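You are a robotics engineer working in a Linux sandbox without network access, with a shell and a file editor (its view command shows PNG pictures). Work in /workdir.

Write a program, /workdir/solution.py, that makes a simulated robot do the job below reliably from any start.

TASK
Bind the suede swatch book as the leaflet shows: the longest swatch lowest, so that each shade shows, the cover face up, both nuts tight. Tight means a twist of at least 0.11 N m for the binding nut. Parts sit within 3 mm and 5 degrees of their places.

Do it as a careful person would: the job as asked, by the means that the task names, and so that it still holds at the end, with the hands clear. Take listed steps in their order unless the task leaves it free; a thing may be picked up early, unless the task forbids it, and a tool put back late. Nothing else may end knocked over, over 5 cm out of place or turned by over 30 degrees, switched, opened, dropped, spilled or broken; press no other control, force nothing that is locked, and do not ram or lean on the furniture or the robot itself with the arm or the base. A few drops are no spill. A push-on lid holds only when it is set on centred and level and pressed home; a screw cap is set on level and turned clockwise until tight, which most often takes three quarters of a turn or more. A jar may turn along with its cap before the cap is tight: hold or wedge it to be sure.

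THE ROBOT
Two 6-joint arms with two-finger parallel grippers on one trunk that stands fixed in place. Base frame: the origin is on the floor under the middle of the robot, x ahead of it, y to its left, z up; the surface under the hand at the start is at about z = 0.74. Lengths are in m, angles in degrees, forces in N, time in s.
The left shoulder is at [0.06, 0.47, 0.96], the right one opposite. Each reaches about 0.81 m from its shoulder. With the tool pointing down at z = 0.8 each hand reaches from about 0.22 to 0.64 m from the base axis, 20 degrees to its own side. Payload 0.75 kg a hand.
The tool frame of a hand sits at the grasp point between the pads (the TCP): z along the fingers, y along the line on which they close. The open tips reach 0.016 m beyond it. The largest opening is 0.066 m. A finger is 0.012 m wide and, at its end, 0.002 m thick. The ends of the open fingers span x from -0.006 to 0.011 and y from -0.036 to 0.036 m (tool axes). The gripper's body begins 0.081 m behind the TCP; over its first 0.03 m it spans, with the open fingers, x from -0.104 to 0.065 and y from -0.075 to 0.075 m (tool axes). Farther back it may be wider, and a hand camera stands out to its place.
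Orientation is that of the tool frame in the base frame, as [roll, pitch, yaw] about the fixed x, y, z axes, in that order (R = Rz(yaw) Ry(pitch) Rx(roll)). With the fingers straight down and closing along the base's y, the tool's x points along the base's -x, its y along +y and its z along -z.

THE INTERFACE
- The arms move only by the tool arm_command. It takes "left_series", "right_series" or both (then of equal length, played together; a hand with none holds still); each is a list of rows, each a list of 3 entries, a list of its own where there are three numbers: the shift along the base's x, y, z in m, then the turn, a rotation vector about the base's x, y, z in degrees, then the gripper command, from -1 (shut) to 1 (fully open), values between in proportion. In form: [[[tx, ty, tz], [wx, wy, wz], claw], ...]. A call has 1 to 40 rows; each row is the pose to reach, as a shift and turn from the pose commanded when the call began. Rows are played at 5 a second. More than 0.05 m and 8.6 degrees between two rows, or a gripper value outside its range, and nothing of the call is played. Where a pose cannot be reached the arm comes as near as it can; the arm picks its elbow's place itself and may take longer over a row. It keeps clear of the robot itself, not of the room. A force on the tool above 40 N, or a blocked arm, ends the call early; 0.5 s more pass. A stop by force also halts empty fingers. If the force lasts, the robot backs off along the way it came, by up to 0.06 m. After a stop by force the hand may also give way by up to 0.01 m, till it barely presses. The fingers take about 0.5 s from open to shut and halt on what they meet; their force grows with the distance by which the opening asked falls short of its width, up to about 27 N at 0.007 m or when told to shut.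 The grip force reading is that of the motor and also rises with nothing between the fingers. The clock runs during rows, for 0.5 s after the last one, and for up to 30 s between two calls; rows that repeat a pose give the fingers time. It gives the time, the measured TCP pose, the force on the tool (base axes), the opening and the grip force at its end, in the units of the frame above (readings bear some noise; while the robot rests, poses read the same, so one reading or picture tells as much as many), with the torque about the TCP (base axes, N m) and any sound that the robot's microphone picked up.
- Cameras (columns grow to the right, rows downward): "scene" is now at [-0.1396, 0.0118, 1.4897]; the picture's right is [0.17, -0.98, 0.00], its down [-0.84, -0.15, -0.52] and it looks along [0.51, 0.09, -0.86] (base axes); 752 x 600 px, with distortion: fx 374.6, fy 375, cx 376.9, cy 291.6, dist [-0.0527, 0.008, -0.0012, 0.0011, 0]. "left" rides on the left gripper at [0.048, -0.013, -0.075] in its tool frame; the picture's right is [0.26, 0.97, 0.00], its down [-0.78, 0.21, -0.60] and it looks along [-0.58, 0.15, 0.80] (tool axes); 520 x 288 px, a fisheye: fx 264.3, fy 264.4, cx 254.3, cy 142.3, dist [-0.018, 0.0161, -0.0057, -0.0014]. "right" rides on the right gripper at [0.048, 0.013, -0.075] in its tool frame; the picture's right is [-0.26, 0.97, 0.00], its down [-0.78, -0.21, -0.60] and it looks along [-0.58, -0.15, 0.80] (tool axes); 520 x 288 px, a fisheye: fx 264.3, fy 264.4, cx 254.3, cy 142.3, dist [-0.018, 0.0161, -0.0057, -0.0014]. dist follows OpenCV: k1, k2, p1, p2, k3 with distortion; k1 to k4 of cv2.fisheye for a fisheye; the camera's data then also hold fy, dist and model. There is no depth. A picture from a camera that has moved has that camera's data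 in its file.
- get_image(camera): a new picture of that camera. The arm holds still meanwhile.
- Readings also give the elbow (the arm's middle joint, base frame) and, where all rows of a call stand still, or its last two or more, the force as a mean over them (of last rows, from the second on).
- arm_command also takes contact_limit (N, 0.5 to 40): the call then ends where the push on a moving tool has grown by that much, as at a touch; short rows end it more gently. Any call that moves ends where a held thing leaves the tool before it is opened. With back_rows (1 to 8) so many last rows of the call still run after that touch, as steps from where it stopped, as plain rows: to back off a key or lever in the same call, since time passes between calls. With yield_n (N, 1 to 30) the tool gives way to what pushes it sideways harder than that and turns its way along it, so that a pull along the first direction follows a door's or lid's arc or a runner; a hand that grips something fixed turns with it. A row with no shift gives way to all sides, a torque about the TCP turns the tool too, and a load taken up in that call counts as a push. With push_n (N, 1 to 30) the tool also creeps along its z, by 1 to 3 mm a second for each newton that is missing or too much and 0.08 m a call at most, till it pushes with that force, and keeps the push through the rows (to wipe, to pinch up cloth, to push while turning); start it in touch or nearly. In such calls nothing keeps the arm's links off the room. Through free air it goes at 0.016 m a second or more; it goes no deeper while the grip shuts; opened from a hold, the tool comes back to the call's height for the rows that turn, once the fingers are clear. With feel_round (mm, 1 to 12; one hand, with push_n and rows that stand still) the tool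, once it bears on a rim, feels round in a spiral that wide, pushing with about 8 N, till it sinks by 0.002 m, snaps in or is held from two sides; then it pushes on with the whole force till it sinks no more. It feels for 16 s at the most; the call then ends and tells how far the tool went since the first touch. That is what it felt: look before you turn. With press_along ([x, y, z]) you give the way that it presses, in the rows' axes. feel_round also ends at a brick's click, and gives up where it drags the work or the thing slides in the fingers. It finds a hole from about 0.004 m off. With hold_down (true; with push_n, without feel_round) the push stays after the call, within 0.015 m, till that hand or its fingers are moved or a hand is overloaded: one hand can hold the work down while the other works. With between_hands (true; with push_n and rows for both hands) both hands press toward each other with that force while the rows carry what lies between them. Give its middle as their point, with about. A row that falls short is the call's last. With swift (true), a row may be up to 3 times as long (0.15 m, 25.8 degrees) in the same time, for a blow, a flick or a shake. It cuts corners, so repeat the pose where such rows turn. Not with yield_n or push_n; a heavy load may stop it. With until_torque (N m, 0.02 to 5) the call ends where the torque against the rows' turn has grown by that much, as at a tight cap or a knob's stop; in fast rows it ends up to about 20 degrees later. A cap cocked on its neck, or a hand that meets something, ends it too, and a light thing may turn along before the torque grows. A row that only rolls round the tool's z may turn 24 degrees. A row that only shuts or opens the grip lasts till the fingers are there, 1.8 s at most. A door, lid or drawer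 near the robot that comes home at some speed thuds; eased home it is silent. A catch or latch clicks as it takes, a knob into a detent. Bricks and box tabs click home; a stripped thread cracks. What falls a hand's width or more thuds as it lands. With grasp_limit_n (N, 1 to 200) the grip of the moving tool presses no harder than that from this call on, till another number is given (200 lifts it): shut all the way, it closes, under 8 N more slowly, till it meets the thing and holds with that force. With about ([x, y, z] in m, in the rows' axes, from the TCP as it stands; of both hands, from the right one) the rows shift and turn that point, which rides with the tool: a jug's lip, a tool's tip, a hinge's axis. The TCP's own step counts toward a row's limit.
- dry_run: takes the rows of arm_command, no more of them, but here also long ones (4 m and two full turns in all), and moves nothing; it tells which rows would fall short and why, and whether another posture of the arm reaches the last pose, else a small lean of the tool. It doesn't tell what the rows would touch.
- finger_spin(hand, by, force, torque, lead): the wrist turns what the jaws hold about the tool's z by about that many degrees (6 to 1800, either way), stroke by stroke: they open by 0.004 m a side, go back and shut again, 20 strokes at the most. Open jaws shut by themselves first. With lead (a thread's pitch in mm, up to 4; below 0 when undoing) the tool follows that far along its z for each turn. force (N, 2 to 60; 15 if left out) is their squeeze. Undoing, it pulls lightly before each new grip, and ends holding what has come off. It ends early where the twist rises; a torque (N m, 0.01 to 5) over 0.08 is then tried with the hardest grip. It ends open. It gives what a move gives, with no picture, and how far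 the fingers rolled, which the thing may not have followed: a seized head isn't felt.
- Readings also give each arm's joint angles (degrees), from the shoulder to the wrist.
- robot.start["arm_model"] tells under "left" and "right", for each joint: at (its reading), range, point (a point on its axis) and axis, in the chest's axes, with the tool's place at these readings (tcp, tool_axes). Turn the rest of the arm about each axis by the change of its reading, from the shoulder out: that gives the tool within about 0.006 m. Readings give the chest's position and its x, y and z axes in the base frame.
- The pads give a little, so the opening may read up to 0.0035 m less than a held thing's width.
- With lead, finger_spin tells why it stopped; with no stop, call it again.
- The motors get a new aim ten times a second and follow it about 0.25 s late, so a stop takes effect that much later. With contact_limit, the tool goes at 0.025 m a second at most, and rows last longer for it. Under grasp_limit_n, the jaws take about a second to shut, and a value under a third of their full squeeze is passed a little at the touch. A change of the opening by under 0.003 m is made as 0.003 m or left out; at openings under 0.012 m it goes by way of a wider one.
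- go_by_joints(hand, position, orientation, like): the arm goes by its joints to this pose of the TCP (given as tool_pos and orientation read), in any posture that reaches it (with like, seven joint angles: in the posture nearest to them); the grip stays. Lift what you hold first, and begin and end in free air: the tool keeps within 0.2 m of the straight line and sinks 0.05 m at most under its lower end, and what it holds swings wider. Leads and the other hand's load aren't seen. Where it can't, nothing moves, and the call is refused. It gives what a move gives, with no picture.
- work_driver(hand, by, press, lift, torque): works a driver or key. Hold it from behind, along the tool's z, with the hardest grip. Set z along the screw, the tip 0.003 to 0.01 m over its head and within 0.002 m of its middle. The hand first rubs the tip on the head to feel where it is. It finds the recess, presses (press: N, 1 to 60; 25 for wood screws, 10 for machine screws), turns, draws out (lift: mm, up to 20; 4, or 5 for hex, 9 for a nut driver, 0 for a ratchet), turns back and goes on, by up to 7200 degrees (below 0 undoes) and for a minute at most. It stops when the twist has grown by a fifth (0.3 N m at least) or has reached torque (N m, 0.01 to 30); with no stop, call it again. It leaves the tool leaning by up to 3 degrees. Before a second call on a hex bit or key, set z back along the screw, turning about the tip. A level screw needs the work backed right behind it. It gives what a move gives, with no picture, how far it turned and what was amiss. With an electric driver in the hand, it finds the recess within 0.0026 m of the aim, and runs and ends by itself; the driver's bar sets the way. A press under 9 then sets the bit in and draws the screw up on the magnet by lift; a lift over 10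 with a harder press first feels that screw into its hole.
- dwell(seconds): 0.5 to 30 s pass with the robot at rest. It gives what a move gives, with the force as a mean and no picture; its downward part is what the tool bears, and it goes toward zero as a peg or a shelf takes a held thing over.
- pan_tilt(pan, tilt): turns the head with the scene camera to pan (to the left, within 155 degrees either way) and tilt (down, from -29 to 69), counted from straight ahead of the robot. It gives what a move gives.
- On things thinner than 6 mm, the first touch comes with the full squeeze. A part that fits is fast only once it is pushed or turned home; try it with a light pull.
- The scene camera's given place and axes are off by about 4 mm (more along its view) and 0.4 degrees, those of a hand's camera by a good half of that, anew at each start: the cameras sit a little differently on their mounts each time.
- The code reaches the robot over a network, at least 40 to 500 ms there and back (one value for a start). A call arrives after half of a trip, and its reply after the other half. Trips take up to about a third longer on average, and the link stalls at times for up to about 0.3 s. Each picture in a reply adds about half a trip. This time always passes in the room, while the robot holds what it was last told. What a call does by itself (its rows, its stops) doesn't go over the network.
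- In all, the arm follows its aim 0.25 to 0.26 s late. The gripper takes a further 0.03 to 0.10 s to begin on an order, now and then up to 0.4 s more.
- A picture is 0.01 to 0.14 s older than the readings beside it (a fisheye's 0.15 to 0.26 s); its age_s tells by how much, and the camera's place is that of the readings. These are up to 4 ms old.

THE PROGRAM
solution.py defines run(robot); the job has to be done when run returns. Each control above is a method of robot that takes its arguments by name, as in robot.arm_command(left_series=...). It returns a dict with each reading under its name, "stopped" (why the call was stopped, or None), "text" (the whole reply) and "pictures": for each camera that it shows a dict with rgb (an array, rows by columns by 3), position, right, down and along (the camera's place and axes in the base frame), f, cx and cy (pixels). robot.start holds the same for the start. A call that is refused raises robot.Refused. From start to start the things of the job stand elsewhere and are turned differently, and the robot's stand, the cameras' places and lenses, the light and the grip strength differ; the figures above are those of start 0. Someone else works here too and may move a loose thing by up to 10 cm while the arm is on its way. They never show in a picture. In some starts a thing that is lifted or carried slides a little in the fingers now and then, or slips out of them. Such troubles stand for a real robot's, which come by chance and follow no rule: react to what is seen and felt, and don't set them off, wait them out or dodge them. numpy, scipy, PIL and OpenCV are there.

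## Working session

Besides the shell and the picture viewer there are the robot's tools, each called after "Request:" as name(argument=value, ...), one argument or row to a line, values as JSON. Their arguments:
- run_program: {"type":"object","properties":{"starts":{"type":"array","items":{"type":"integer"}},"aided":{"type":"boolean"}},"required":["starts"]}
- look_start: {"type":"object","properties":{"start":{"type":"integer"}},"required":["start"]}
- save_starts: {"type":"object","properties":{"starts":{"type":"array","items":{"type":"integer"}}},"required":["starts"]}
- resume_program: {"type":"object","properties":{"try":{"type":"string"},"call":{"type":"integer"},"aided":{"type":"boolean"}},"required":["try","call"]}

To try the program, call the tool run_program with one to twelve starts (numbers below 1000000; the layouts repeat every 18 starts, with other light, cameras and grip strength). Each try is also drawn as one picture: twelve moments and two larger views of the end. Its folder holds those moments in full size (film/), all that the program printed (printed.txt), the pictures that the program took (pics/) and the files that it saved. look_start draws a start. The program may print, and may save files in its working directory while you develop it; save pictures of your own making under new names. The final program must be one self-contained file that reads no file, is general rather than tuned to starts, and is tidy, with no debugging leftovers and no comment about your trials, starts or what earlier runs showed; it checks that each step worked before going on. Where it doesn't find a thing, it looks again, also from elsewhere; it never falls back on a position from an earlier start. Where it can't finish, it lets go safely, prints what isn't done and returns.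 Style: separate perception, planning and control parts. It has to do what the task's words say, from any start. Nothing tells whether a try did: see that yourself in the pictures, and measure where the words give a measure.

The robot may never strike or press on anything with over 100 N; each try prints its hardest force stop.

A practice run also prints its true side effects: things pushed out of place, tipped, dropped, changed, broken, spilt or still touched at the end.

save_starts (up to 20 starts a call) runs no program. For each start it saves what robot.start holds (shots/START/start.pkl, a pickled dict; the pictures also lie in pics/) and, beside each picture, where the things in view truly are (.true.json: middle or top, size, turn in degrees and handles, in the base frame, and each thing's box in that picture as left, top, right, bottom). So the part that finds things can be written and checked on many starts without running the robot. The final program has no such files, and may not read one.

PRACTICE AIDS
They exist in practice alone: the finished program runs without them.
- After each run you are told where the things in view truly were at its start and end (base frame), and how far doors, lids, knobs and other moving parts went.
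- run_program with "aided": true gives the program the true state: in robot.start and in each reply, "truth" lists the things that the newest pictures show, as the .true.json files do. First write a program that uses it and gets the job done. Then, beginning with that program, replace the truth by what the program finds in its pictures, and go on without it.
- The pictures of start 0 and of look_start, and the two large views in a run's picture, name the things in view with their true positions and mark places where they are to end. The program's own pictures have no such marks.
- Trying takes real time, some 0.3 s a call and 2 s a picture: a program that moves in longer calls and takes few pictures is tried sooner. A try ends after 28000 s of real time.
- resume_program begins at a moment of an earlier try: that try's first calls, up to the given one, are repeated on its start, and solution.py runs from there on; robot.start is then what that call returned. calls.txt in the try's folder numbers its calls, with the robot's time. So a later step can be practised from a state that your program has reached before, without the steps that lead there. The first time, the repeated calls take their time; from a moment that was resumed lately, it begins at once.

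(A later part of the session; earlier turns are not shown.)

View /tmp/a.png

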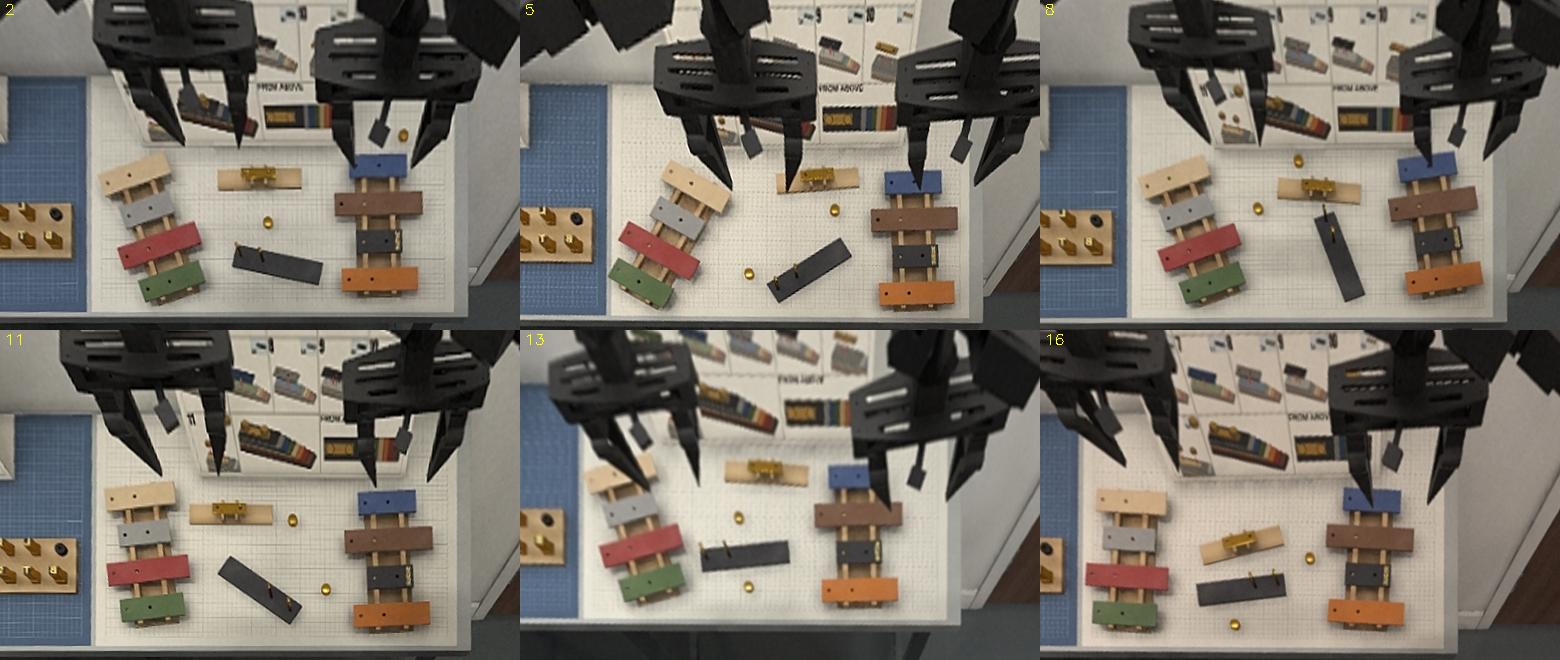

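```bash
cd /workdir && ls -la . src dev && wc -l src/*.py dev/*.py && cat src/a_geometry.py src/b_camera.py
```

```text
.:
total 76
drwxr-xr-x  8 agent agent  4096 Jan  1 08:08 .
drwxr-xr-x 22 root  root   4096 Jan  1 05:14 ..
drwxr-xr-x  2 agent agent  4096 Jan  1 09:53 dev
drwxr-xr-x  2 agent agent  4096 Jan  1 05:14 pics
drwxr-xr-x 23 agent agent  4096 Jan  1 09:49 runs
drwxr-xr-x 20 agent agent  4096 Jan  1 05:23 shots
-rw-r--r--  1 agent agent 41761 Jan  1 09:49 solution.py
drwxr-xr-x  2 agent agent  4096 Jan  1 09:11 src
drwxr-xr-x  3 agent agent  4096 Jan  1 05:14 start0

dev:
total 412
drwxr-xr-x 2 agent agent  4096 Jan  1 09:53 .
drwxr-xr-x 8 agent agent  4096 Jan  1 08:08 ..
-rw-r--r-- 1 agent agent  1581 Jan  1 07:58 base.py
-rw-r--r-- 1 agent agent  5873 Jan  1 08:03 cam.py
-rw-r--r-- 1 agent agent  1272 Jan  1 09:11 hook.py
-rw-r--r-- 1 agent agent 88801 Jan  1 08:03 k1.pkl
-rw-r--r-- 1 agent agent 88801 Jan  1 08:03 k3.pkl
-rw-r--r-- 1 agent agent 88801 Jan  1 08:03 k7.pkl
-rw-r--r-- 1 agent agent   954 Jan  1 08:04 kin.py
-rw-r--r-- 1 agent agent  2762 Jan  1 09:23 lib.py
-rwxr-xr-x 1 agent agent    71 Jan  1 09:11 mk.sh
-rw-r--r-- 1 agent agent   810 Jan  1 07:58 t1.py
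-rw-r--r-- 1 agent agent   162 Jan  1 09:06 t10.py
-rw-r--r-- 1 agent agent   704 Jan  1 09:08 t11.py
-rw-r--r-- 1 agent agent   312 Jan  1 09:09 t12.py
-rw-r--r-- 1 agent agent  3003 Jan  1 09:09 t13.py
-rw-r--r-- 1 agent agent  1370 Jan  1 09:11 t14.py
-rw-r--r-- 1 agent agent  1012 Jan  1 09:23 t15.py
-rw-r--r-- 1 agent agent   252 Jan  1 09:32 t16.py
-rw-r--r-- 1 agent agent   205 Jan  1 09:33 t17.py
-rw-r--r-- 1 agent agent   541 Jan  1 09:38 t18.py
-rw-r--r-- 1 agent agent   864 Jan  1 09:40 t19.py
-rw-r--r-- 1 agent agent  1316 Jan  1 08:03 t2.py
-rw-r--r-- 1 agent agent  2811 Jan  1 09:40 t20.py
-rw-r--r-- 1 agent agent  1009 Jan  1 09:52 t21.py
-rw-r--r-- 1 agent agent   725 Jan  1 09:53 t22.py
-rw-r--r-- 1 agent agent  2048 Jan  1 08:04 t3.py
-rw-r--r-- 1 agent agent   732 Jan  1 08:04 t4.py
-rw-r--r-- 1 agent agent  1195 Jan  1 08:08 t5.py
-rw-r--r-- 1 agent agent  1415 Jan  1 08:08 t6.py
-rw-r--r-- 1 agent agent   918 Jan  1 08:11 t7.py
-rw-r--r-- 1 agent agent   600 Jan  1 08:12 t8.py
-rw-r--r-- 1 agent agent  1630 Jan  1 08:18 t9.py
-rw-r--r-- 1 agent agent   254 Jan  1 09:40 vw.py
-rw-r--r-- 1 agent agent  2280 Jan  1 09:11 x1.py
-rw-r--r-- 1 agent agent   647 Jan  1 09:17 x2.py
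-rw-r--r-- 1 agent agent  1264 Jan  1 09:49 x3.py
-rw-r--r-- 1 agent agent  3240 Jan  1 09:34 x4.py
-rw-r--r-- 1 agent agent  2396 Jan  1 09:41 x5.py

src:
total 56
drwxr-xr-x 2 agent agent  4096 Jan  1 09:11 .
drwxr-xr-x 8 agent agent  4096 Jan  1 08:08 ..
-rw-r--r-- 1 agent agent  5944 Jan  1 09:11 a_geometry.py
-rw-r--r-- 1 agent agent 12854 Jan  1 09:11 b_camera.py
-rw-r--r-- 1 agent agent  6865 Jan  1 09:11 c_fit.py
-rw-r--r-- 1 agent agent  5489 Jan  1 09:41 d_shapes.py
-rw-r--r-- 1 agent agent  8073 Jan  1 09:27 k_arm.py
  149 src/a_geometry.py
  255 src/b_camera.py
  120 src/c_fit.py
  114 src/d_shapes.py
  160 src/k_arm.py
   32 dev/base.py
  114 dev/cam.py
   25 dev/hook.py
   21 dev/kin.py
   37 dev/lib.py
   13 dev/t1.py
    5 dev/t10.py
   15 dev/t11.py
    8 dev/t12.py
   55 dev/t13.py
   19 dev/t14.py
   15 dev/t15.py
    5 dev/t16.py
    4 dev/t17.py
   13 dev/t18.py
   14 dev/t19.py
   23 dev/t2.py
   41 dev/t20.py
   14 dev/t21.py
   11 dev/t22.py
   33 dev/t3.py
   13 dev/t4.py
   19 dev/t5.py
   18 dev/t6.py
   19 dev/t7.py
   10 dev/t8.py
   24 dev/t9.py
    4 dev/vw.py
   32 dev/x1.py
   14 dev/x2.py
   19 dev/x3.py
   45 dev/x4.py
   33 dev/x5.py
 1565 total
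import copy

import cv2
import numpy as np
from scipy.spatial.transform import Rotation

MAT_Z = 0.74                 # the mat's top in the world frame, which is tied to the mat's grid
GRID = 0.01                  # pitch of that grid; every fifth line is bold


# ======================================================================================
# Geometry
# ======================================================================================

def turn(vector):
    return cv2.Rodrigues(np.asarray(vector, float))[0]


def turn_of(matrix):
    return Rotation.from_matrix(matrix).as_rotvec()


def about(axis, angle):
    """Rotation matrices about x, y or z (axis 0, 1 or 2), for one angle or an array of them."""
    angle = np.asarray(angle, float)
    i, j = (axis + 1) % 3, (axis + 2) % 3
    out = np.zeros(angle.shape + (3, 3))
    out[..., axis, axis] = 1
    out[..., i, i] = out[..., j, j] = np.cos(angle)
    out[..., j, i] = np.sin(angle)
    out[..., i, j] = -np.sin(angle)
    return out


def pose(rotation=np.eye(3), position=(0, 0, 0)):
    rotation, position = np.asarray(rotation, float), np.asarray(position, float)
    out = np.zeros(np.broadcast_shapes(rotation.shape[:-2], position.shape[:-1]) + (4, 4))
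    out[..., :3, :3], out[..., :3, 3], out[..., 3, 3] = rotation, position, 1
    return out


def flat_pose(x, y, z, yaw):
    x, y, z, yaw = np.broadcast_arrays(x, y, z, yaw)
    return pose(about(2, yaw), np.stack([x, y, z], -1))


def shift(x=0.0, y=0.0, z=0.0):
    return pose(position=(x, y, z))


def inverse(frame):
    return np.linalg.inv(frame)


def apply(frame, points):
    return np.asarray(points, float) @ np.swapaxes(frame[..., :3, :3], -1, -2) + (
        frame[:3, 3] if frame.ndim == 2 else frame[..., None, :3, 3])


def nudged(frame, step):
    """The frame shifted by step[:3] and turned about its origin by step[3:], in the outer axes."""
    return pose(turn(step[3:]) @ frame[:3, :3], frame[:3, 3] + step[:3])


def gap(target, frame):
    """The step that takes frame to target."""
    return np.concatenate([target[:3, 3] - frame[:3, 3], turn_of(target[:3, :3] @ frame[:3, :3].T)])


def yaw_of(frame):
    return np.arctan2(frame[..., 1, 0], frame[..., 0, 0])


def tilt_of(frame):
    return np.arccos(np.clip(abs(frame[2, 2]), 0, 1))


def wrap(angle):
    return (angle + np.pi) % (2 * np.pi) - np.pi


def orthonormal(matrix):
    u, _, vt = np.linalg.svd(np.asarray(matrix, float))
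    return u @ vt


class Kinematics:
    """One arm: waist, shoulder, elbow and a ball wrist. Joint angles are in radians."""

    JOINTS = [0, 1, 3, 4, 5, 6]

    def __init__(self, model, chest):
        at = np.radians(model['at'])[self.JOINTS]
        points = np.array(model['point'])[self.JOINTS] + chest
        axes = np.array(model['axis'])[self.JOINTS]
        tool = orthonormal(np.array(model['tool_axes']).T)
        self.range = np.radians(model['range'])[self.JOINTS]
        self.shoulder = points[1]
        upper, fore = points[2] - points[1], points[4] - points[2]
        self.upper, self.fore = np.linalg.norm(upper), np.linalg.norm(fore)
        self.hand = np.linalg.norm(np.array(model['tcp']) + chest - points[4])
        self.sign = np.array([np.sign(axes[0, 2]), 1, 1, np.sign(axes[3] @ fore), 1,
                              np.sign(axes[5] @ tool[:, 2])])
        ahead = np.cross(axes[1], [0, 0, 1])
        self.crook = np.arctan2(upper @ ahead, upper[2]) - at[1]
        self.flange = np.eye(3)
        self.flange = self.chain(at)[0][:3, :3].T @ tool

    def chain(self, joints):
        """The tool's pose, and each joint's axis and a point on it."""
        q = joints * self.sign
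        waist = about(2, q[0])
        elbow = self.shoulder + waist @ about(1, q[1] + self.crook)[:, 2] * self.upper
        fore = waist @ about(1, q[1] + q[2])
        wrist = elbow + fore[:, 2] * self.fore
        rolled = fore @ about(2, q[3])
        hand = rolled @ about(1, q[4]) @ about(2, q[5])
        axes = np.array([waist[:, 2], waist[:, 1], waist[:, 1], fore[:, 2], rolled[:, 1], hand[:, 2]])
        points = np.array([self.shoulder, self.shoulder, elbow, wrist, wrist, wrist])
        return pose(hand @ self.flange, wrist + hand[:, 2] * self.hand), axes * self.sign[:, None], points

    def forward(self, joints):
        return self.chain(joints)[0]

    def jacobian(self, joints, point):
        _, axes, points = self.chain(joints)
        return np.vstack([np.cross(axes, point - points).T, axes.T])

    def solve(self, tool):
        """Joint angles for tool poses, elbow up; out of reach, the arm comes out straight."""
        hand = tool[..., :3, :3] @ self.flange.T
        arm = tool[..., :3, 3] - hand[..., :, 2] * self.hand - self.shoulder
        waist = np.arctan2(arm[..., 1], arm[..., 0])
        radius = np.hypot(arm[..., 0], arm[..., 1])
        bend = np.arccos(np.clip((radius ** 2 + arm[..., 2] ** 2 - self.upper ** 2 - self.fore ** 2)
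                                 / (2 * self.upper * self.fore), -1, 1))
        upper = np.arctan2(radius, arm[..., 2]) - np.arctan2(self.fore * np.sin(bend),
                                                             self.upper + self.fore * np.cos(bend))
        rest = np.swapaxes(about(2, waist) @ about(1, upper + bend), -1, -2) @ hand
        return self.sign * np.stack([waist, upper - self.crook, bend + self.crook,
                                     np.arctan2(rest[..., 1, 2], rest[..., 0, 2]),
                                     np.arccos(np.clip(rest[..., 2, 2], -1, 1)),
                                     np.arctan2(rest[..., 2, 1], -rest[..., 2, 0])], -1)

    def margin(self, joints):
        """How far postures are from the joints' limits, a straight elbow and a straight wrist."""
        low = self.range[:, 0].copy()
        low[2], low[4] = self.crook + np.radians(6), np.radians(12)
        return np.minimum(joints - low, self.range[:, 1] - joints).min(-1)


# ======================================================================================
# Perception: cameras, the mat's grid, and where the hands truly are
# ======================================================================================

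class View:
    """A picture with its lens and its camera's pose (x right, y down, z along the view)."""

    def __init__(self, picture):
        self.rgb = picture['rgb']
        self.focal = np.array([picture['f'], picture.get('fy', picture['f'])])
        self.centre = np.array([picture['cx'], picture['cy']])
        self.dist = np.asarray(picture['dist'], float)
        self.fisheye = picture['model'] == 'fisheye'
        axes = orthonormal(np.stack([picture['right'], picture['down'], picture['along']], 1))
        self.pose = pose(axes, picture['position'])
        self.smooth = cv2.GaussianBlur(self.rgb.astype(np.float32), (0, 0), 0.6)
        self.hidden = np.zeros(self.rgb.shape[:2], np.uint8)
        self.fixed = False

    def _bend(self, angle):
        k, s = self.dist, angle * angle
        return angle * (1 + s * (k[0] + s * (k[1] + s * (k[2] + s * k[3]))))

    def _distort(self, flat):
        k, x, y = self.dist, flat[..., 0], flat[..., 1]
        s = np.minimum(x * x + y * y, 3.0)
        g = 1 + s * (k[0] + s * (k[1] + s * k[4]))
        return np.stack([x * g + 2 * k[2] * x * y + k[3] * (s + 2 * x * x),
                         y * g + k[2] * (s + 2 * y * y) + 2 * k[3] * x * y], -1)

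    def image_of(self, local):
        """Pixels of points that are given in the camera's frame."""
        if self.fisheye:
            radius = np.hypot(local[..., 0], local[..., 1]) + 1e-12
            angle = np.minimum(np.arctan2(radius, local[..., 2]), 1.45)
            flat = local[..., :2] * (self._bend(angle) / radius)[..., None]
        else:
            flat = self._distort(local[..., :2] / np.maximum(local[..., 2:], 1e-3))
        return flat * self.focal + self.centre

    def pixels(self, points):
        return self.image_of((np.asarray(points, float) - self.pose[:3, 3]) @ self.pose[:3, :3])

    def rays(self, pixels):
        """Unit directions of pixels in the camera's frame."""
        seen = (np.asarray(pixels, float) - self.centre) / self.focal
        if self.fisheye:
            bent = np.hypot(seen[..., 0], seen[..., 1]) + 1e-12
            angle = bent.copy()
            for _ in range(6):
                angle += bent - self._bend(angle)
            return np.concatenate([seen * (np.sin(angle) / bent)[..., None], np.cos(angle)[..., None]], -1)
        flat = seen.copy()
        for _ in range(10):
            flat += seen - self._distort(flat)
        rays = np.concatenate([flat, np.ones(flat.shape[:-1] + (1,))], -1)
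        return rays / np.linalg.norm(rays, axis=-1, keepdims=True)

    def on_level(self, pixels, z):
        rays = self.rays(pixels) @ self.pose[:3, :3].T
        return self.pose[:3, 3] + rays * ((z - self.pose[2, 3]) / np.minimum(rays[..., 2:], -1e-3))

    def sample(self, pixels, image=None):
        image = self.smooth if image is None else image
        where = np.asarray(pixels, np.float32).reshape(-1, 2)
        count = len(where)
        where = np.concatenate([where, np.zeros((-count % 256 + 256, 2), np.float32)]).reshape(-1, 256, 2)
        values = cv2.remap(image, where, None, cv2.INTER_LINEAR, borderMode=cv2.BORDER_REPLICATE)
        return values.reshape((-1,) + image.shape[2:])[:count].reshape(np.shape(pixels)[:-1] + image.shape[2:])

    def shows(self, pixels, border=2):
        """Which pixels lie in the picture and clear of what is known to be in the way."""
        height, width = self.hidden.shape
        u, v = pixels[..., 0], pixels[..., 1]
        inside = (u > border) & (u < width - 1 - border) & (v > border) & (v < height - 1 - border)
        return inside & (self.sample(pixels, self.hidden) == 0)


def grid_lines(rgb):
    """Points on thin dark lines over a pale ground: their pixels, directions and strengths."""
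    level = np.log(cv2.GaussianBlur(rgb.astype(np.float32).mean(2), (0, 0), 0.9) + 4)
    gx, gy = (cv2.Sobel(level, cv2.CV_32F, a, 1 - a, ksize=1) / 2 for a in (1, 0))
    xx, yy = (cv2.Sobel(level, cv2.CV_32F, a, 2 - a, ksize=1) for a in (2, 0))
    xy = cv2.Sobel(level, cv2.CV_32F, 1, 1, ksize=3) / 4
    root = np.hypot((xx - yy) / 2, xy)
    across, along = (xx + yy) / 2 + root, (xx + yy) / 2 - root
    angle = 0.5 * np.arctan2(2 * xy, xx - yy)
    nx, ny = np.cos(angle), np.sin(angle)
    offset = -(gx * nx + gy * ny) / np.maximum(across, 1e-6)
    soft = cv2.GaussianBlur(rgb, (0, 0), 1.2).astype(np.float32)
    box = np.ones((7, 7), np.uint8)
    darkest, palest = cv2.erode(level, box), cv2.dilate(level, box)
    colour = cv2.dilate((soft.max(2) - soft.min(2)) / (soft.max(2) + 1), box)
    line = ((across > 0.006) & (np.abs(along) < 0.4 * across) & (np.abs(offset * nx) < 0.55)
            & (np.abs(offset * ny) < 0.55) & (palest - darkest < 0.42) & (darkest > np.log(52)) & (colour < 0.3))
    line[:3] = line[-3:] = line[:, :3] = line[:, -3:] = False
    v, u = np.nonzero(line)
    cos2, sin2 = (cv2.GaussianBlur((np.maximum(across, 0) * f(2 * angle)).astype(np.float32), (0, 0), 1.0)[v, u]
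                  for f in (np.cos, np.sin))
    normal = 0.5 * np.arctan2(sin2, cos2)
    return (np.stack([u + (offset * nx)[v, u], v + (offset * ny)[v, u]], 1),
            np.stack([np.sin(normal), -np.cos(normal)], 1), across[v, u])


def grid_fix(view, loose):
    """The camera's pose from the mat's grid, up to whole squares, starting from view.pose.

    The fit begins on a few squares and spreads as far as its own certainty allows. It returns
    the pose, its covariance and, per axis, the strength of each of five neighbouring lines.
    """
    start = view.pose
    pixels, heading, strength = grid_lines(view.rgb)
    rays = view.rays(pixels)
    steep = -(rays @ start[:3, :3].T)[:, 2]
    keep = (steep > 0.4) & (steep ** 2 * view.focal[0] * GRID / (start[2, 3] - MAT_Z) > 5.5) & view.shows(pixels)
    pixels, heading, strength, rays = pixels[keep], heading[keep], strength[keep], rays[keep]
    if len(pixels) < 200:
        return None
    every = np.arange(len(pixels))
    flat = view.on_level(pixels, MAT_Z)[:, :2]
    run = np.abs(view.on_level(pixels + 0.5 * heading, MAT_Z)[:, :2] - flat)
    axis = np.argmin(run, 1)
    trust = (run.min(1) < 0.5 * run.max(1)) * np.minimum(strength / 0.025, 1)
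    wave = trust * np.exp(2j * np.pi * flat[every, axis] / GRID)
    seeds = flat[::max(1, len(flat) // 150)]
    near = np.linalg.norm(seeds[:, None] - flat[None], axis=2) < 1.5 * GRID
    phases = np.stack([near @ (wave * (axis == a)) for a in (0, 1)], 1)
    merit = np.abs(phases).min(1)
    prior = np.diag(1 / np.array([0.05, 0.05] + ([0.008] + [0.06] * 3 if loose else [0.002] + [0.012] * 3)) ** 2)
    best, best_share = None, 0.35
    for _ in range(4):
        seed = np.argmax(merit)
        if merit[seed] < 8 or best_share > 0.7:
            break
        merit[np.linalg.norm(seeds - seeds[seed], axis=1) < 2.5 * GRID] = 0
        camera = shift(*(-np.angle(phases[seed]) / (2 * np.pi) * GRID)) @ start
        used, spread = near[seed], np.full(len(pixels), GRID / 7)
        for step in range(14):
            way = rays @ camera[:3, :3].T
            down, height = np.maximum(-way[:, 2:], 0.1), camera[2, 3] - MAT_Z
            slope = way[every, axis] / down[:, 0]
            place = camera[axis, 3] + height * slope
            miss = place - np.round(place / GRID) * GRID
            lever = np.eye(3)[axis] + np.eye(3)[2] * slope[:, None]
            scale = view.focal[0] / np.linalg.norm(height * lever / down, axis=1)
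            jacobian = np.concatenate([lever, np.cross(way, height * lever / down)], 1)
            if step >= 2:
                spread = 3 * np.sqrt(((jacobian @ cover) * jacobian).sum(1))
                used = used | (spread < GRID / 7)
            weight = used * trust / (1 + (miss * scale / (0.5 + spread * scale)) ** 2) ** 2
            weighted = jacobian * (weight * (scale / 0.4) ** 2)[:, None]
            cover = np.linalg.inv(weighted.T @ jacobian + prior)
            camera = nudged(camera, -cover @ (weighted.T @ miss + prior @ gap(camera, start)))
        agree = (weight > 0) & (np.abs(miss * scale) < 0.6)
        share = agree.sum() / max(1, (trust > 0).sum())
        if share > best_share and min((agree & (axis == a)).sum() for a in (0, 1)) > 80:
            number = np.round(place / GRID).astype(int) % 5
            groups = [[strength[agree & (axis == a) & (number == n)] for n in range(5)] for a in (0, 1)]
            bold = np.array([[np.median(g) if len(g) > 8 else 0 for g in row] for row in groups])
            best, best_share = (camera, cover, bold), share
    return best


class Lattice:
    """Settles the whole squares that a grid fix leaves open, for both arms alike."""

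    def __init__(self):
        self.bold = None

    def place(self, camera, cover, bold, expected, calibration):
        """The camera's pose in the world frame, or None if the fix can't be trusted."""
        back = inverse(calibration.mount)
        miss = (camera @ back - expected @ back)[:2, 3]
        squares = np.round(miss / GRID)
        ranked = np.sort(bold, 1)
        clear = bool((ranked[:, 0] > 0).all() and (ranked[:, -1] > 1.2 * ranked[:, -2]).all())
        if self.bold is None and clear:
            self.bold = bold.argmax(1) - squares
        if clear:
            phase = bold.argmax(1) - self.bold
            squares = phase + 5 * np.round((miss / GRID - phase) / 5)
        camera = shift(*(-squares * GRID)) @ camera
        off = gap(camera @ back, expected @ back)
        if len(calibration.fixes) < 3:
            return camera if clear else None
        near = np.abs(off[:3]).max() < (0.008 if clear else 0.004) and np.linalg.norm(off[3:]) < 0.035
        return camera if near else None


class Calibration:
    """What lies between one arm's readings and the truth, learnt from fixes on the grid.

    Its values: six joint offsets, the camera's shift and turn on its mount, and the shift
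    and yaw of the robot in the world frame.
    """

    SPREAD = np.array([0.02, 0.02, 0.03, 0.06, 0.06, 0.1] + [0.0025] * 3 + [0.006] * 3 + [0.02] * 3 + [0.03])
    NOISE = np.array([0.0006] * 3 + [0.002] * 3)

    def __init__(self, kinematics, mount):
        self.kinematics, self.read_mount = kinematics, mount
        self.mean, self.spread = np.zeros(16), self.SPREAD.copy()
        self.values = np.zeros(16)
        self.fixes = []
        self.local = np.eye(4)

    @property
    def mount(self):
        return nudged(self.read_mount, self.values[6:12])

    @property
    def stand(self):
        return flat_pose(*self.values[12:])

    def _camera(self, joints):
        return self.stand @ self.kinematics.forward(joints + self.values[:6]) @ self.mount

    def tool(self, joints):
        return self.local @ self.stand @ self.kinematics.forward(joints + self.values[:6])

    def camera(self, joints):
        return self.local @ self._camera(joints)

    def joints(self, tool):
        """The readings at which the tool truly has the given poses."""
        joints = self.kinematics.solve(inverse(self.local @ self.stand) @ tool) - self.values[:6]
        return wrap(joints)

    def add(self, joints, camera, cover):
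        information = np.linalg.inv(cover + np.diag(self.NOISE ** 2))
        self.fixes = [fix for fix in self.fixes if np.abs(fix[0] - joints).max() > 0.06][-40:]
        self.fixes.append((joints, camera, information))
        for _ in range(3 if len(self.fixes) < 6 else 1):
            normal = np.diag(1 / self.spread ** 2)
            pull = (self.mean - self.values) / self.spread ** 2
            stand, mount = self.stand, self.mount
            for at, seen, weight in self.fixes:
                tool = self.kinematics.forward(at + self.values[:6])
                model = stand @ tool @ mount
                jacobian = np.zeros((6, 16))
                jacobian[:, :6] = np.kron(np.eye(2), stand[:3, :3]) @ self.kinematics.jacobian(
                    at + self.values[:6], (tool @ mount)[:3, 3])
                jacobian[:, 6:12] = np.kron(np.eye(2), (stand @ tool)[:3, :3])
                jacobian[:3, 12:15] = np.eye(3)
                jacobian[:, 15] = *np.cross([0, 0, 1], model[:3, 3] - stand[:3, 3]), 0, 0, 1
                miss = gap(seen, model)
                weight = weight / (1 + miss @ weight @ miss / 100)
                normal += jacobian.T @ weight @ jacobian
                pull += jacobian.T @ weight @ miss
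            self.values = self.values + np.linalg.solve(normal, pull)
        model = self._camera(joints)
        noise = np.diag(self.NOISE ** 2)
        self.local = nudged(model, noise @ information @ gap(camera, model)) @ inverse(model)
```

```bash
cd /workdir && cat src/c_fit.py src/d_shapes.py
```

```text
# ======================================================================================
# Perception: fitting the outlines of known shapes to pictures
# ======================================================================================

def stroke(start, end, outward, group, weight=1.0, spacing=0.002):
    """Points along a straight edge. A row holds place, direction, outward side, weight and group."""
    start, end = np.asarray(start, float), np.asarray(end, float)
    length = np.linalg.norm(end - start)
    count = max(3, int(length / spacing))
    places = start + (end - start) * ((np.arange(count) + 0.5) / count)[:, None]
    return np.hstack([places, np.tile([*(end - start) / length, *outward, weight, group], (count, 1))])


def arc(centre, radius, angles, group, weight=1.0, hole=False):
    """Points along a level circle, in the form that stroke gives."""
    out = np.stack([np.cos(angles), np.sin(angles), 0 * angles], 1)
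    return np.hstack([np.asarray(centre) + radius * out, np.cross([0, 0, 1], out), -out if hole else out,
                      np.tile([weight, group], (len(angles), 1))])


def cylinder(eye, centre, radius, top, foot, group, base=False):
    """The outline of an upright cylinder as it is seen from eye."""
    toward = np.arctan2(eye[1] - centre[1], eye[0] - centre[0])
    half = np.arccos(min(1.0, radius / np.hypot(eye[0] - centre[0], eye[1] - centre[1])))
    count = int(10 + 1400 * radius)
    rows = [arc((*centre, top), radius, toward + np.linspace(half, 2 * np.pi - half, count), group)]
    if half > 0.6:
        for angle in (toward - half, toward + half):
            out = np.array([np.cos(angle), np.sin(angle), 0])
            rows.append(stroke((*centre, foot) + radius * out, (*centre, top) + radius * out, out, group + 1))
        if base:
            rows.append(arc((*centre, foot), radius, toward + np.linspace(-half, half, count), group + 2))
    return np.vstack(rows)


def nearest_edges(view, pixels, normals, span):
    """How far along its normal each pixel's likeliest edge lies, and how clear that edge is (0 to 1)."""
    offsets = np.arange(-span - 1, span + 1.01, 0.5)
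    line = pixels[:, None] + normals[:, None] * offsets[:, None]
    side = normals[:, None, ::-1] * [0.8, -0.8]
    profile = (view.sample(line - side) + view.sample(line) + view.sample(line + side)) / 3
    slope = np.linalg.norm(profile[:, 2:] - profile[:, :-2], axis=2)
    before, here, after = slope[:, :-2], slope[:, 1:-1], slope[:, 2:]
    contrast = here / (profile[:, 2:-2].mean(2) + 40)
    clear = contrast ** 2 / (contrast ** 2 + 0.06 ** 2) * ((here >= before) & (here > after))
    offsets = offsets[2:-2]
    best = np.arange(len(pixels)), np.argmax(clear * contrast ** 0.35 * np.exp(-(offsets / span) ** 2), 1)
    fine = 0.25 * (after - before)[best] / np.maximum((2 * here - before - after)[best], 1e-6)
    return offsets[best[1]] + np.clip(fine, -0.25, 0.25), clear[best]


class Fit:
    """The pose at which a shape's outline agrees best with some views.

    outline(eye) gives the rows of the outline seen from eye, in the shape's frame; spread
    is how far the pose may be off along and about the axes of that frame.
    """

    def __init__(self, views, outline, guess, spread, spans=(6, 4, 3, 2, 2)):
        self.frame = guess
        prior = np.diag(1 / np.asarray(spread, float) ** 2)
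        for span in spans:
            found = [self._matches(view, outline, span) for view in views]
            slopes, misses, clear, weights, groups, self.pixels = (np.concatenate(part) for part in zip(*found))
            off, step = gap(inverse(guess) @ self.frame, np.eye(4)), np.zeros(6)
            for scale in (span, span / 2, span / 4, span / 4):
                trust = weights * clear / (1 + ((misses - slopes @ step) / scale) ** 2) ** 2 / 0.5 ** 2
                self.cover = np.linalg.inv((slopes.T * trust) @ slopes + prior)
                step = self.cover @ ((slopes.T * trust) @ misses - prior @ off)
            self.frame = self.frame @ nudged(np.eye(4), step)
        self.groups = groups.astype(int)
        self.agree = clear * np.exp(-((misses - slopes @ step) / 0.9) ** 2)

    def _matches(self, view, outline, span):
        rows = outline(apply(inverse(self.frame), view.pose[:3, 3]))
        rows = rows[view.shows(view.pixels(apply(self.frame, rows[:, :3])), span + 1)]
        places, tiny = rows[:, :3], 1e-5
        pixels = view.pixels(apply(self.frame, places))
        moved = np.stack([view.pixels(apply(self.frame, places + tiny * axis)) - pixels for axis in np.eye(3)], 2) / tiny
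        normals = np.einsum('nij,nj->ni', moved, rows[:, 3:6])[:, ::-1] * [1, -1]
        normals /= np.linalg.norm(normals, axis=1, keepdims=True) + 1e-9
        slope = np.einsum('ni,nij->nj', normals, moved)
        outward = np.where((slope * rows[:, 6:9]).sum(1, keepdims=True) < 0, -1, 1)
        misses, clear = nearest_edges(view, pixels, normals * outward, span)
        return np.hstack([slope, np.cross(places, slope)]) * outward, misses, clear, rows[:, 9], rows[:, 10], pixels

    def support(self, *groups):
        """The share of the visible points of these groups that lie on a clear edge; NaN if too few show."""
        chosen = np.isin(self.groups, groups) if groups else np.ones(len(self.groups), bool)
        return float(self.agree[chosen].mean()) if chosen.sum() >= 4 else np.nan

    @property
    def doubt(self):
        return np.sqrt(np.diag(self.cover))


def likeliest(view, outline, guess, steps, reach=2.0):
    """The step away from guess, of those given, at which the outline parts the most unlike colours."""
    rows = outline(apply(inverse(guess), view.pose[:3, 3]))
    rows = rows[np.argsort(rows[:, 10], kind='stable')][::1 + len(rows) // 160]
    centre = view.pixels(apply(guess, rows[:, :3]))
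    normals = (view.pixels(apply(guess, rows[:, :3] + 1e-5 * rows[:, 3:6])) - centre)[:, ::-1] * [1, -1]
    normals *= reach / (np.linalg.norm(normals, axis=1, keepdims=True) + 1e-12)
    frames = guess @ pose(about(2, steps[:, 3]), steps[:, :3])
    pixels = view.pixels(apply(frames, rows[:, :3]))
    first, second = view.sample(pixels + normals), view.sample(pixels - normals)
    contrast = np.linalg.norm(first - second, axis=2) / ((first + second).mean(2) / 2 + 40)
    seen = view.shows(pixels) * rows[:, 9]
    merit = (seen * contrast / (contrast + 0.2)).sum(1) / (seen.sum(1) + 0.1 * rows[:, 9].sum())
    return frames[np.argmax(merit)]


def steps_within(x=0.0, y=0.0, z=0.0, yaw=0.0, pitch=0.001, lever=0.06):
    """A lattice of shifts and turns about z."""
    def ticks(most, tick):
        return np.arange(-np.floor(most / tick + 1e-6), most / tick + 1e-6) * tick
    grid = np.meshgrid(ticks(x, pitch), ticks(y, pitch), ticks(z, pitch), ticks(yaw, pitch / lever))
    return np.stack(grid, -1).reshape(-1, 4)


# ======================================================================================
# Perception: the shapes of the parts and of the fingers
# ======================================================================================

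HOLE_X = (-0.023, 0.023)     # the holes and the posts, along a part's x
HOLE_RADIUS = 0.0035
POST_RADIUS = 0.003
POST_TOP = MAT_Z + 0.0458
NUT_RADIUS = 0.0096
NUT_HEIGHT = 0.012
LEFT_EDGE, RIGHT_EDGE, HEAD_EDGE, TAIL_EDGE, FIRST_HOLE, SECOND_HOLE = range(6)
FIRST_POST, SECOND_POST = 10, 20


class Flat:
    """A flat part. Its frame lies on its top face, midway between the holes, with x toward the tail."""

    def __init__(self, name, length, colour, rest=MAT_Z + 0.016, width=0.045, thick=0.0035, head=0.037, bevel=0.0):
        self.name, self.length, self.colour = name, length, np.array(colour, float)
        self.rest, self.width, self.thick, self.bevel = rest, width, thick, bevel
        self.head, self.tail = -head, length - head

    def corners(self):
        return np.array([[x, y, 0] for x, y in ((self.head, self.width / 2), (self.tail, self.width / 2),
                                               (self.tail, -self.width / 2), (self.head, -self.width / 2))])

    def sides(self, eye):
        a, b, c, d = self.corners()
        rows = np.vstack([stroke(a, b, (0, 1, 0), LEFT_EDGE), stroke(d, c, (0, -1, 0), RIGHT_EDGE),
                          stroke(a, d, (-1, 0, 0), HEAD_EDGE, 2), stroke(b, c, (1, 0, 0), TAIL_EDGE, 2)])
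        return self._with_walls(rows, eye)

    def holes(self, eye):
        angles = np.arange(16) * np.pi / 8
        return self._with_walls(np.vstack([arc((x, 0, 0), HOLE_RADIUS, angles, FIRST_HOLE + n, hole=True)
                                           for n, x in enumerate(HOLE_X)]), eye)

    def _with_walls(self, rows, eye):
        """Where a wall shows, the outline is its lower rim, and is less sure."""
        facing = ((eye - rows[:, :3]) * rows[:, 6:9]).sum(1) / eye[2]
        rows[:, :3] -= self.bevel * rows[:, 6:9] * (facing <= 0.1)[:, None]
        rows[facing > 0.1 * bool(self.bevel), 2] -= self.thick
        rows[facing > 0.1, 9] *= 0.3
        return rows

    def outline(self, eye):
        return np.vstack([self.sides(eye), self.holes(eye)])


BOARD = Flat('back board', 0.180, (0.27, 0.27, 0.29), rest=MAT_Z, thick=0.005)
LEAVES = [Flat('brown swatch', 0.176, (0.50, 0.33, 0.25)), Flat('red swatch', 0.164, (0.62, 0.25, 0.25)),
          Flat('orange swatch', 0.152, (0.80, 0.48, 0.22)), Flat('beige swatch', 0.140, (0.92, 0.82, 0.68)),
          Flat('green swatch', 0.128, (0.38, 0.47, 0.30)), Flat('blue swatch', 0.116, (0.27, 0.35, 0.56)),
          Flat('grey swatch', 0.104, (0.66, 0.68, 0.72)), Flat('front cover', 0.092, (0.24, 0.24, 0.26))]
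PLATE = Flat('binding plate', 0.068, (0.75, 0.58, 0.2), rest=MAT_Z + 0.015, width=0.020, thick=0.004, head=0.034,
             bevel=0.0005)


def posts_outline(eye, foot=BOARD.thick):
    """The posts from the given height up, in the book's frame: that of the board, but down on the mat."""
    return np.vstack([cylinder(eye, (x, 0), POST_RADIUS, POST_TOP - MAT_Z - 0.001, foot, group)
                      for x, group in zip(HOLE_X, (FIRST_POST, SECOND_POST))])


def board_outline(eye):
    rows = BOARD.sides(eye - [0, 0, BOARD.thick])
    rows[:, 2] += BOARD.thick
    return np.vstack([rows, posts_outline(eye, BOARD.thick + 0.004)])


def nut_outline(eye):
    """A nut, in a frame at the middle of its underside."""
    toward = np.arctan2(eye[1], eye[0])
    half = np.arccos(min(1.0, NUT_RADIUS / np.hypot(eye[0], eye[1])))
    dome = arc((0, 0, NUT_HEIGHT - 0.002), NUT_RADIUS - 0.0004, toward + np.linspace(half, 2 * np.pi - half, 24), 0)
    return np.vstack([dome, arc((0, 0, 0), NUT_RADIUS, toward + np.linspace(-half, half, int(14 * half)), 1)])


def finger_corners(opening, side):
    """A fingertip's two corners, and a point up each of the edges that run from them, in the tool's frame."""
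    corners = np.array([[0.0097, 0.0002, 0.0169], [-0.0003, -0.0001, 0.0162],
                        [0.0152, 0.0133, -0.0117], [-0.0130, 0.0033, -0.0199]])
    return (corners + [0, opening / 2, 0]) * [1, side, 1]


def fingers_outline(opening):
    rows = []
    for side in (-1, 1):
        near, far, outer, back = finger_corners(opening, side)
        rows += [stroke(near, far, (0, 0, 1), side + 1, 2, 0.001), stroke(far, back, (-1, 0, 0), side + 1),
                 stroke(near, outer, (0.5, 0.5 * side, 0.7), side + 1)]
    return np.vstack(rows)


def hide_fingers(view, tool, opening):
    reach = np.linspace(0, 1, 10)[:, None]
    for side in (-1, 1):
        near, far, outer, back = finger_corners(opening, side)
        rim = np.vstack([near + 2.6 * (outer - near) * reach[::-1], far + 2.4 * (back - far) * reach])
        pixels = view.pixels(apply(tool, rim))
        wide = pixels[0] + 600 * (pixels[0] - pixels[1]) / np.linalg.norm(pixels[0] - pixels[1])
        shape = np.vstack([pixels, pixels[-1] + [0, 600], wide]).round().astype(np.int32)
        cv2.fillPoly(view.hidden, [shape], 255)
        cv2.polylines(view.hidden, [shape], True, 255, 3)


def hide_flat(view, part, frame):
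    corners = part.corners()
    rim = np.vstack([np.linspace(a, b, 12) for a, b in zip(corners, np.roll(corners, -1, 0))])
    shape = view.pixels(apply(frame, rim)).round().astype(np.int32)
    cv2.fillPoly(view.hidden, [shape], 255)
    cv2.polylines(view.hidden, [shape], True, 255, 7)
```

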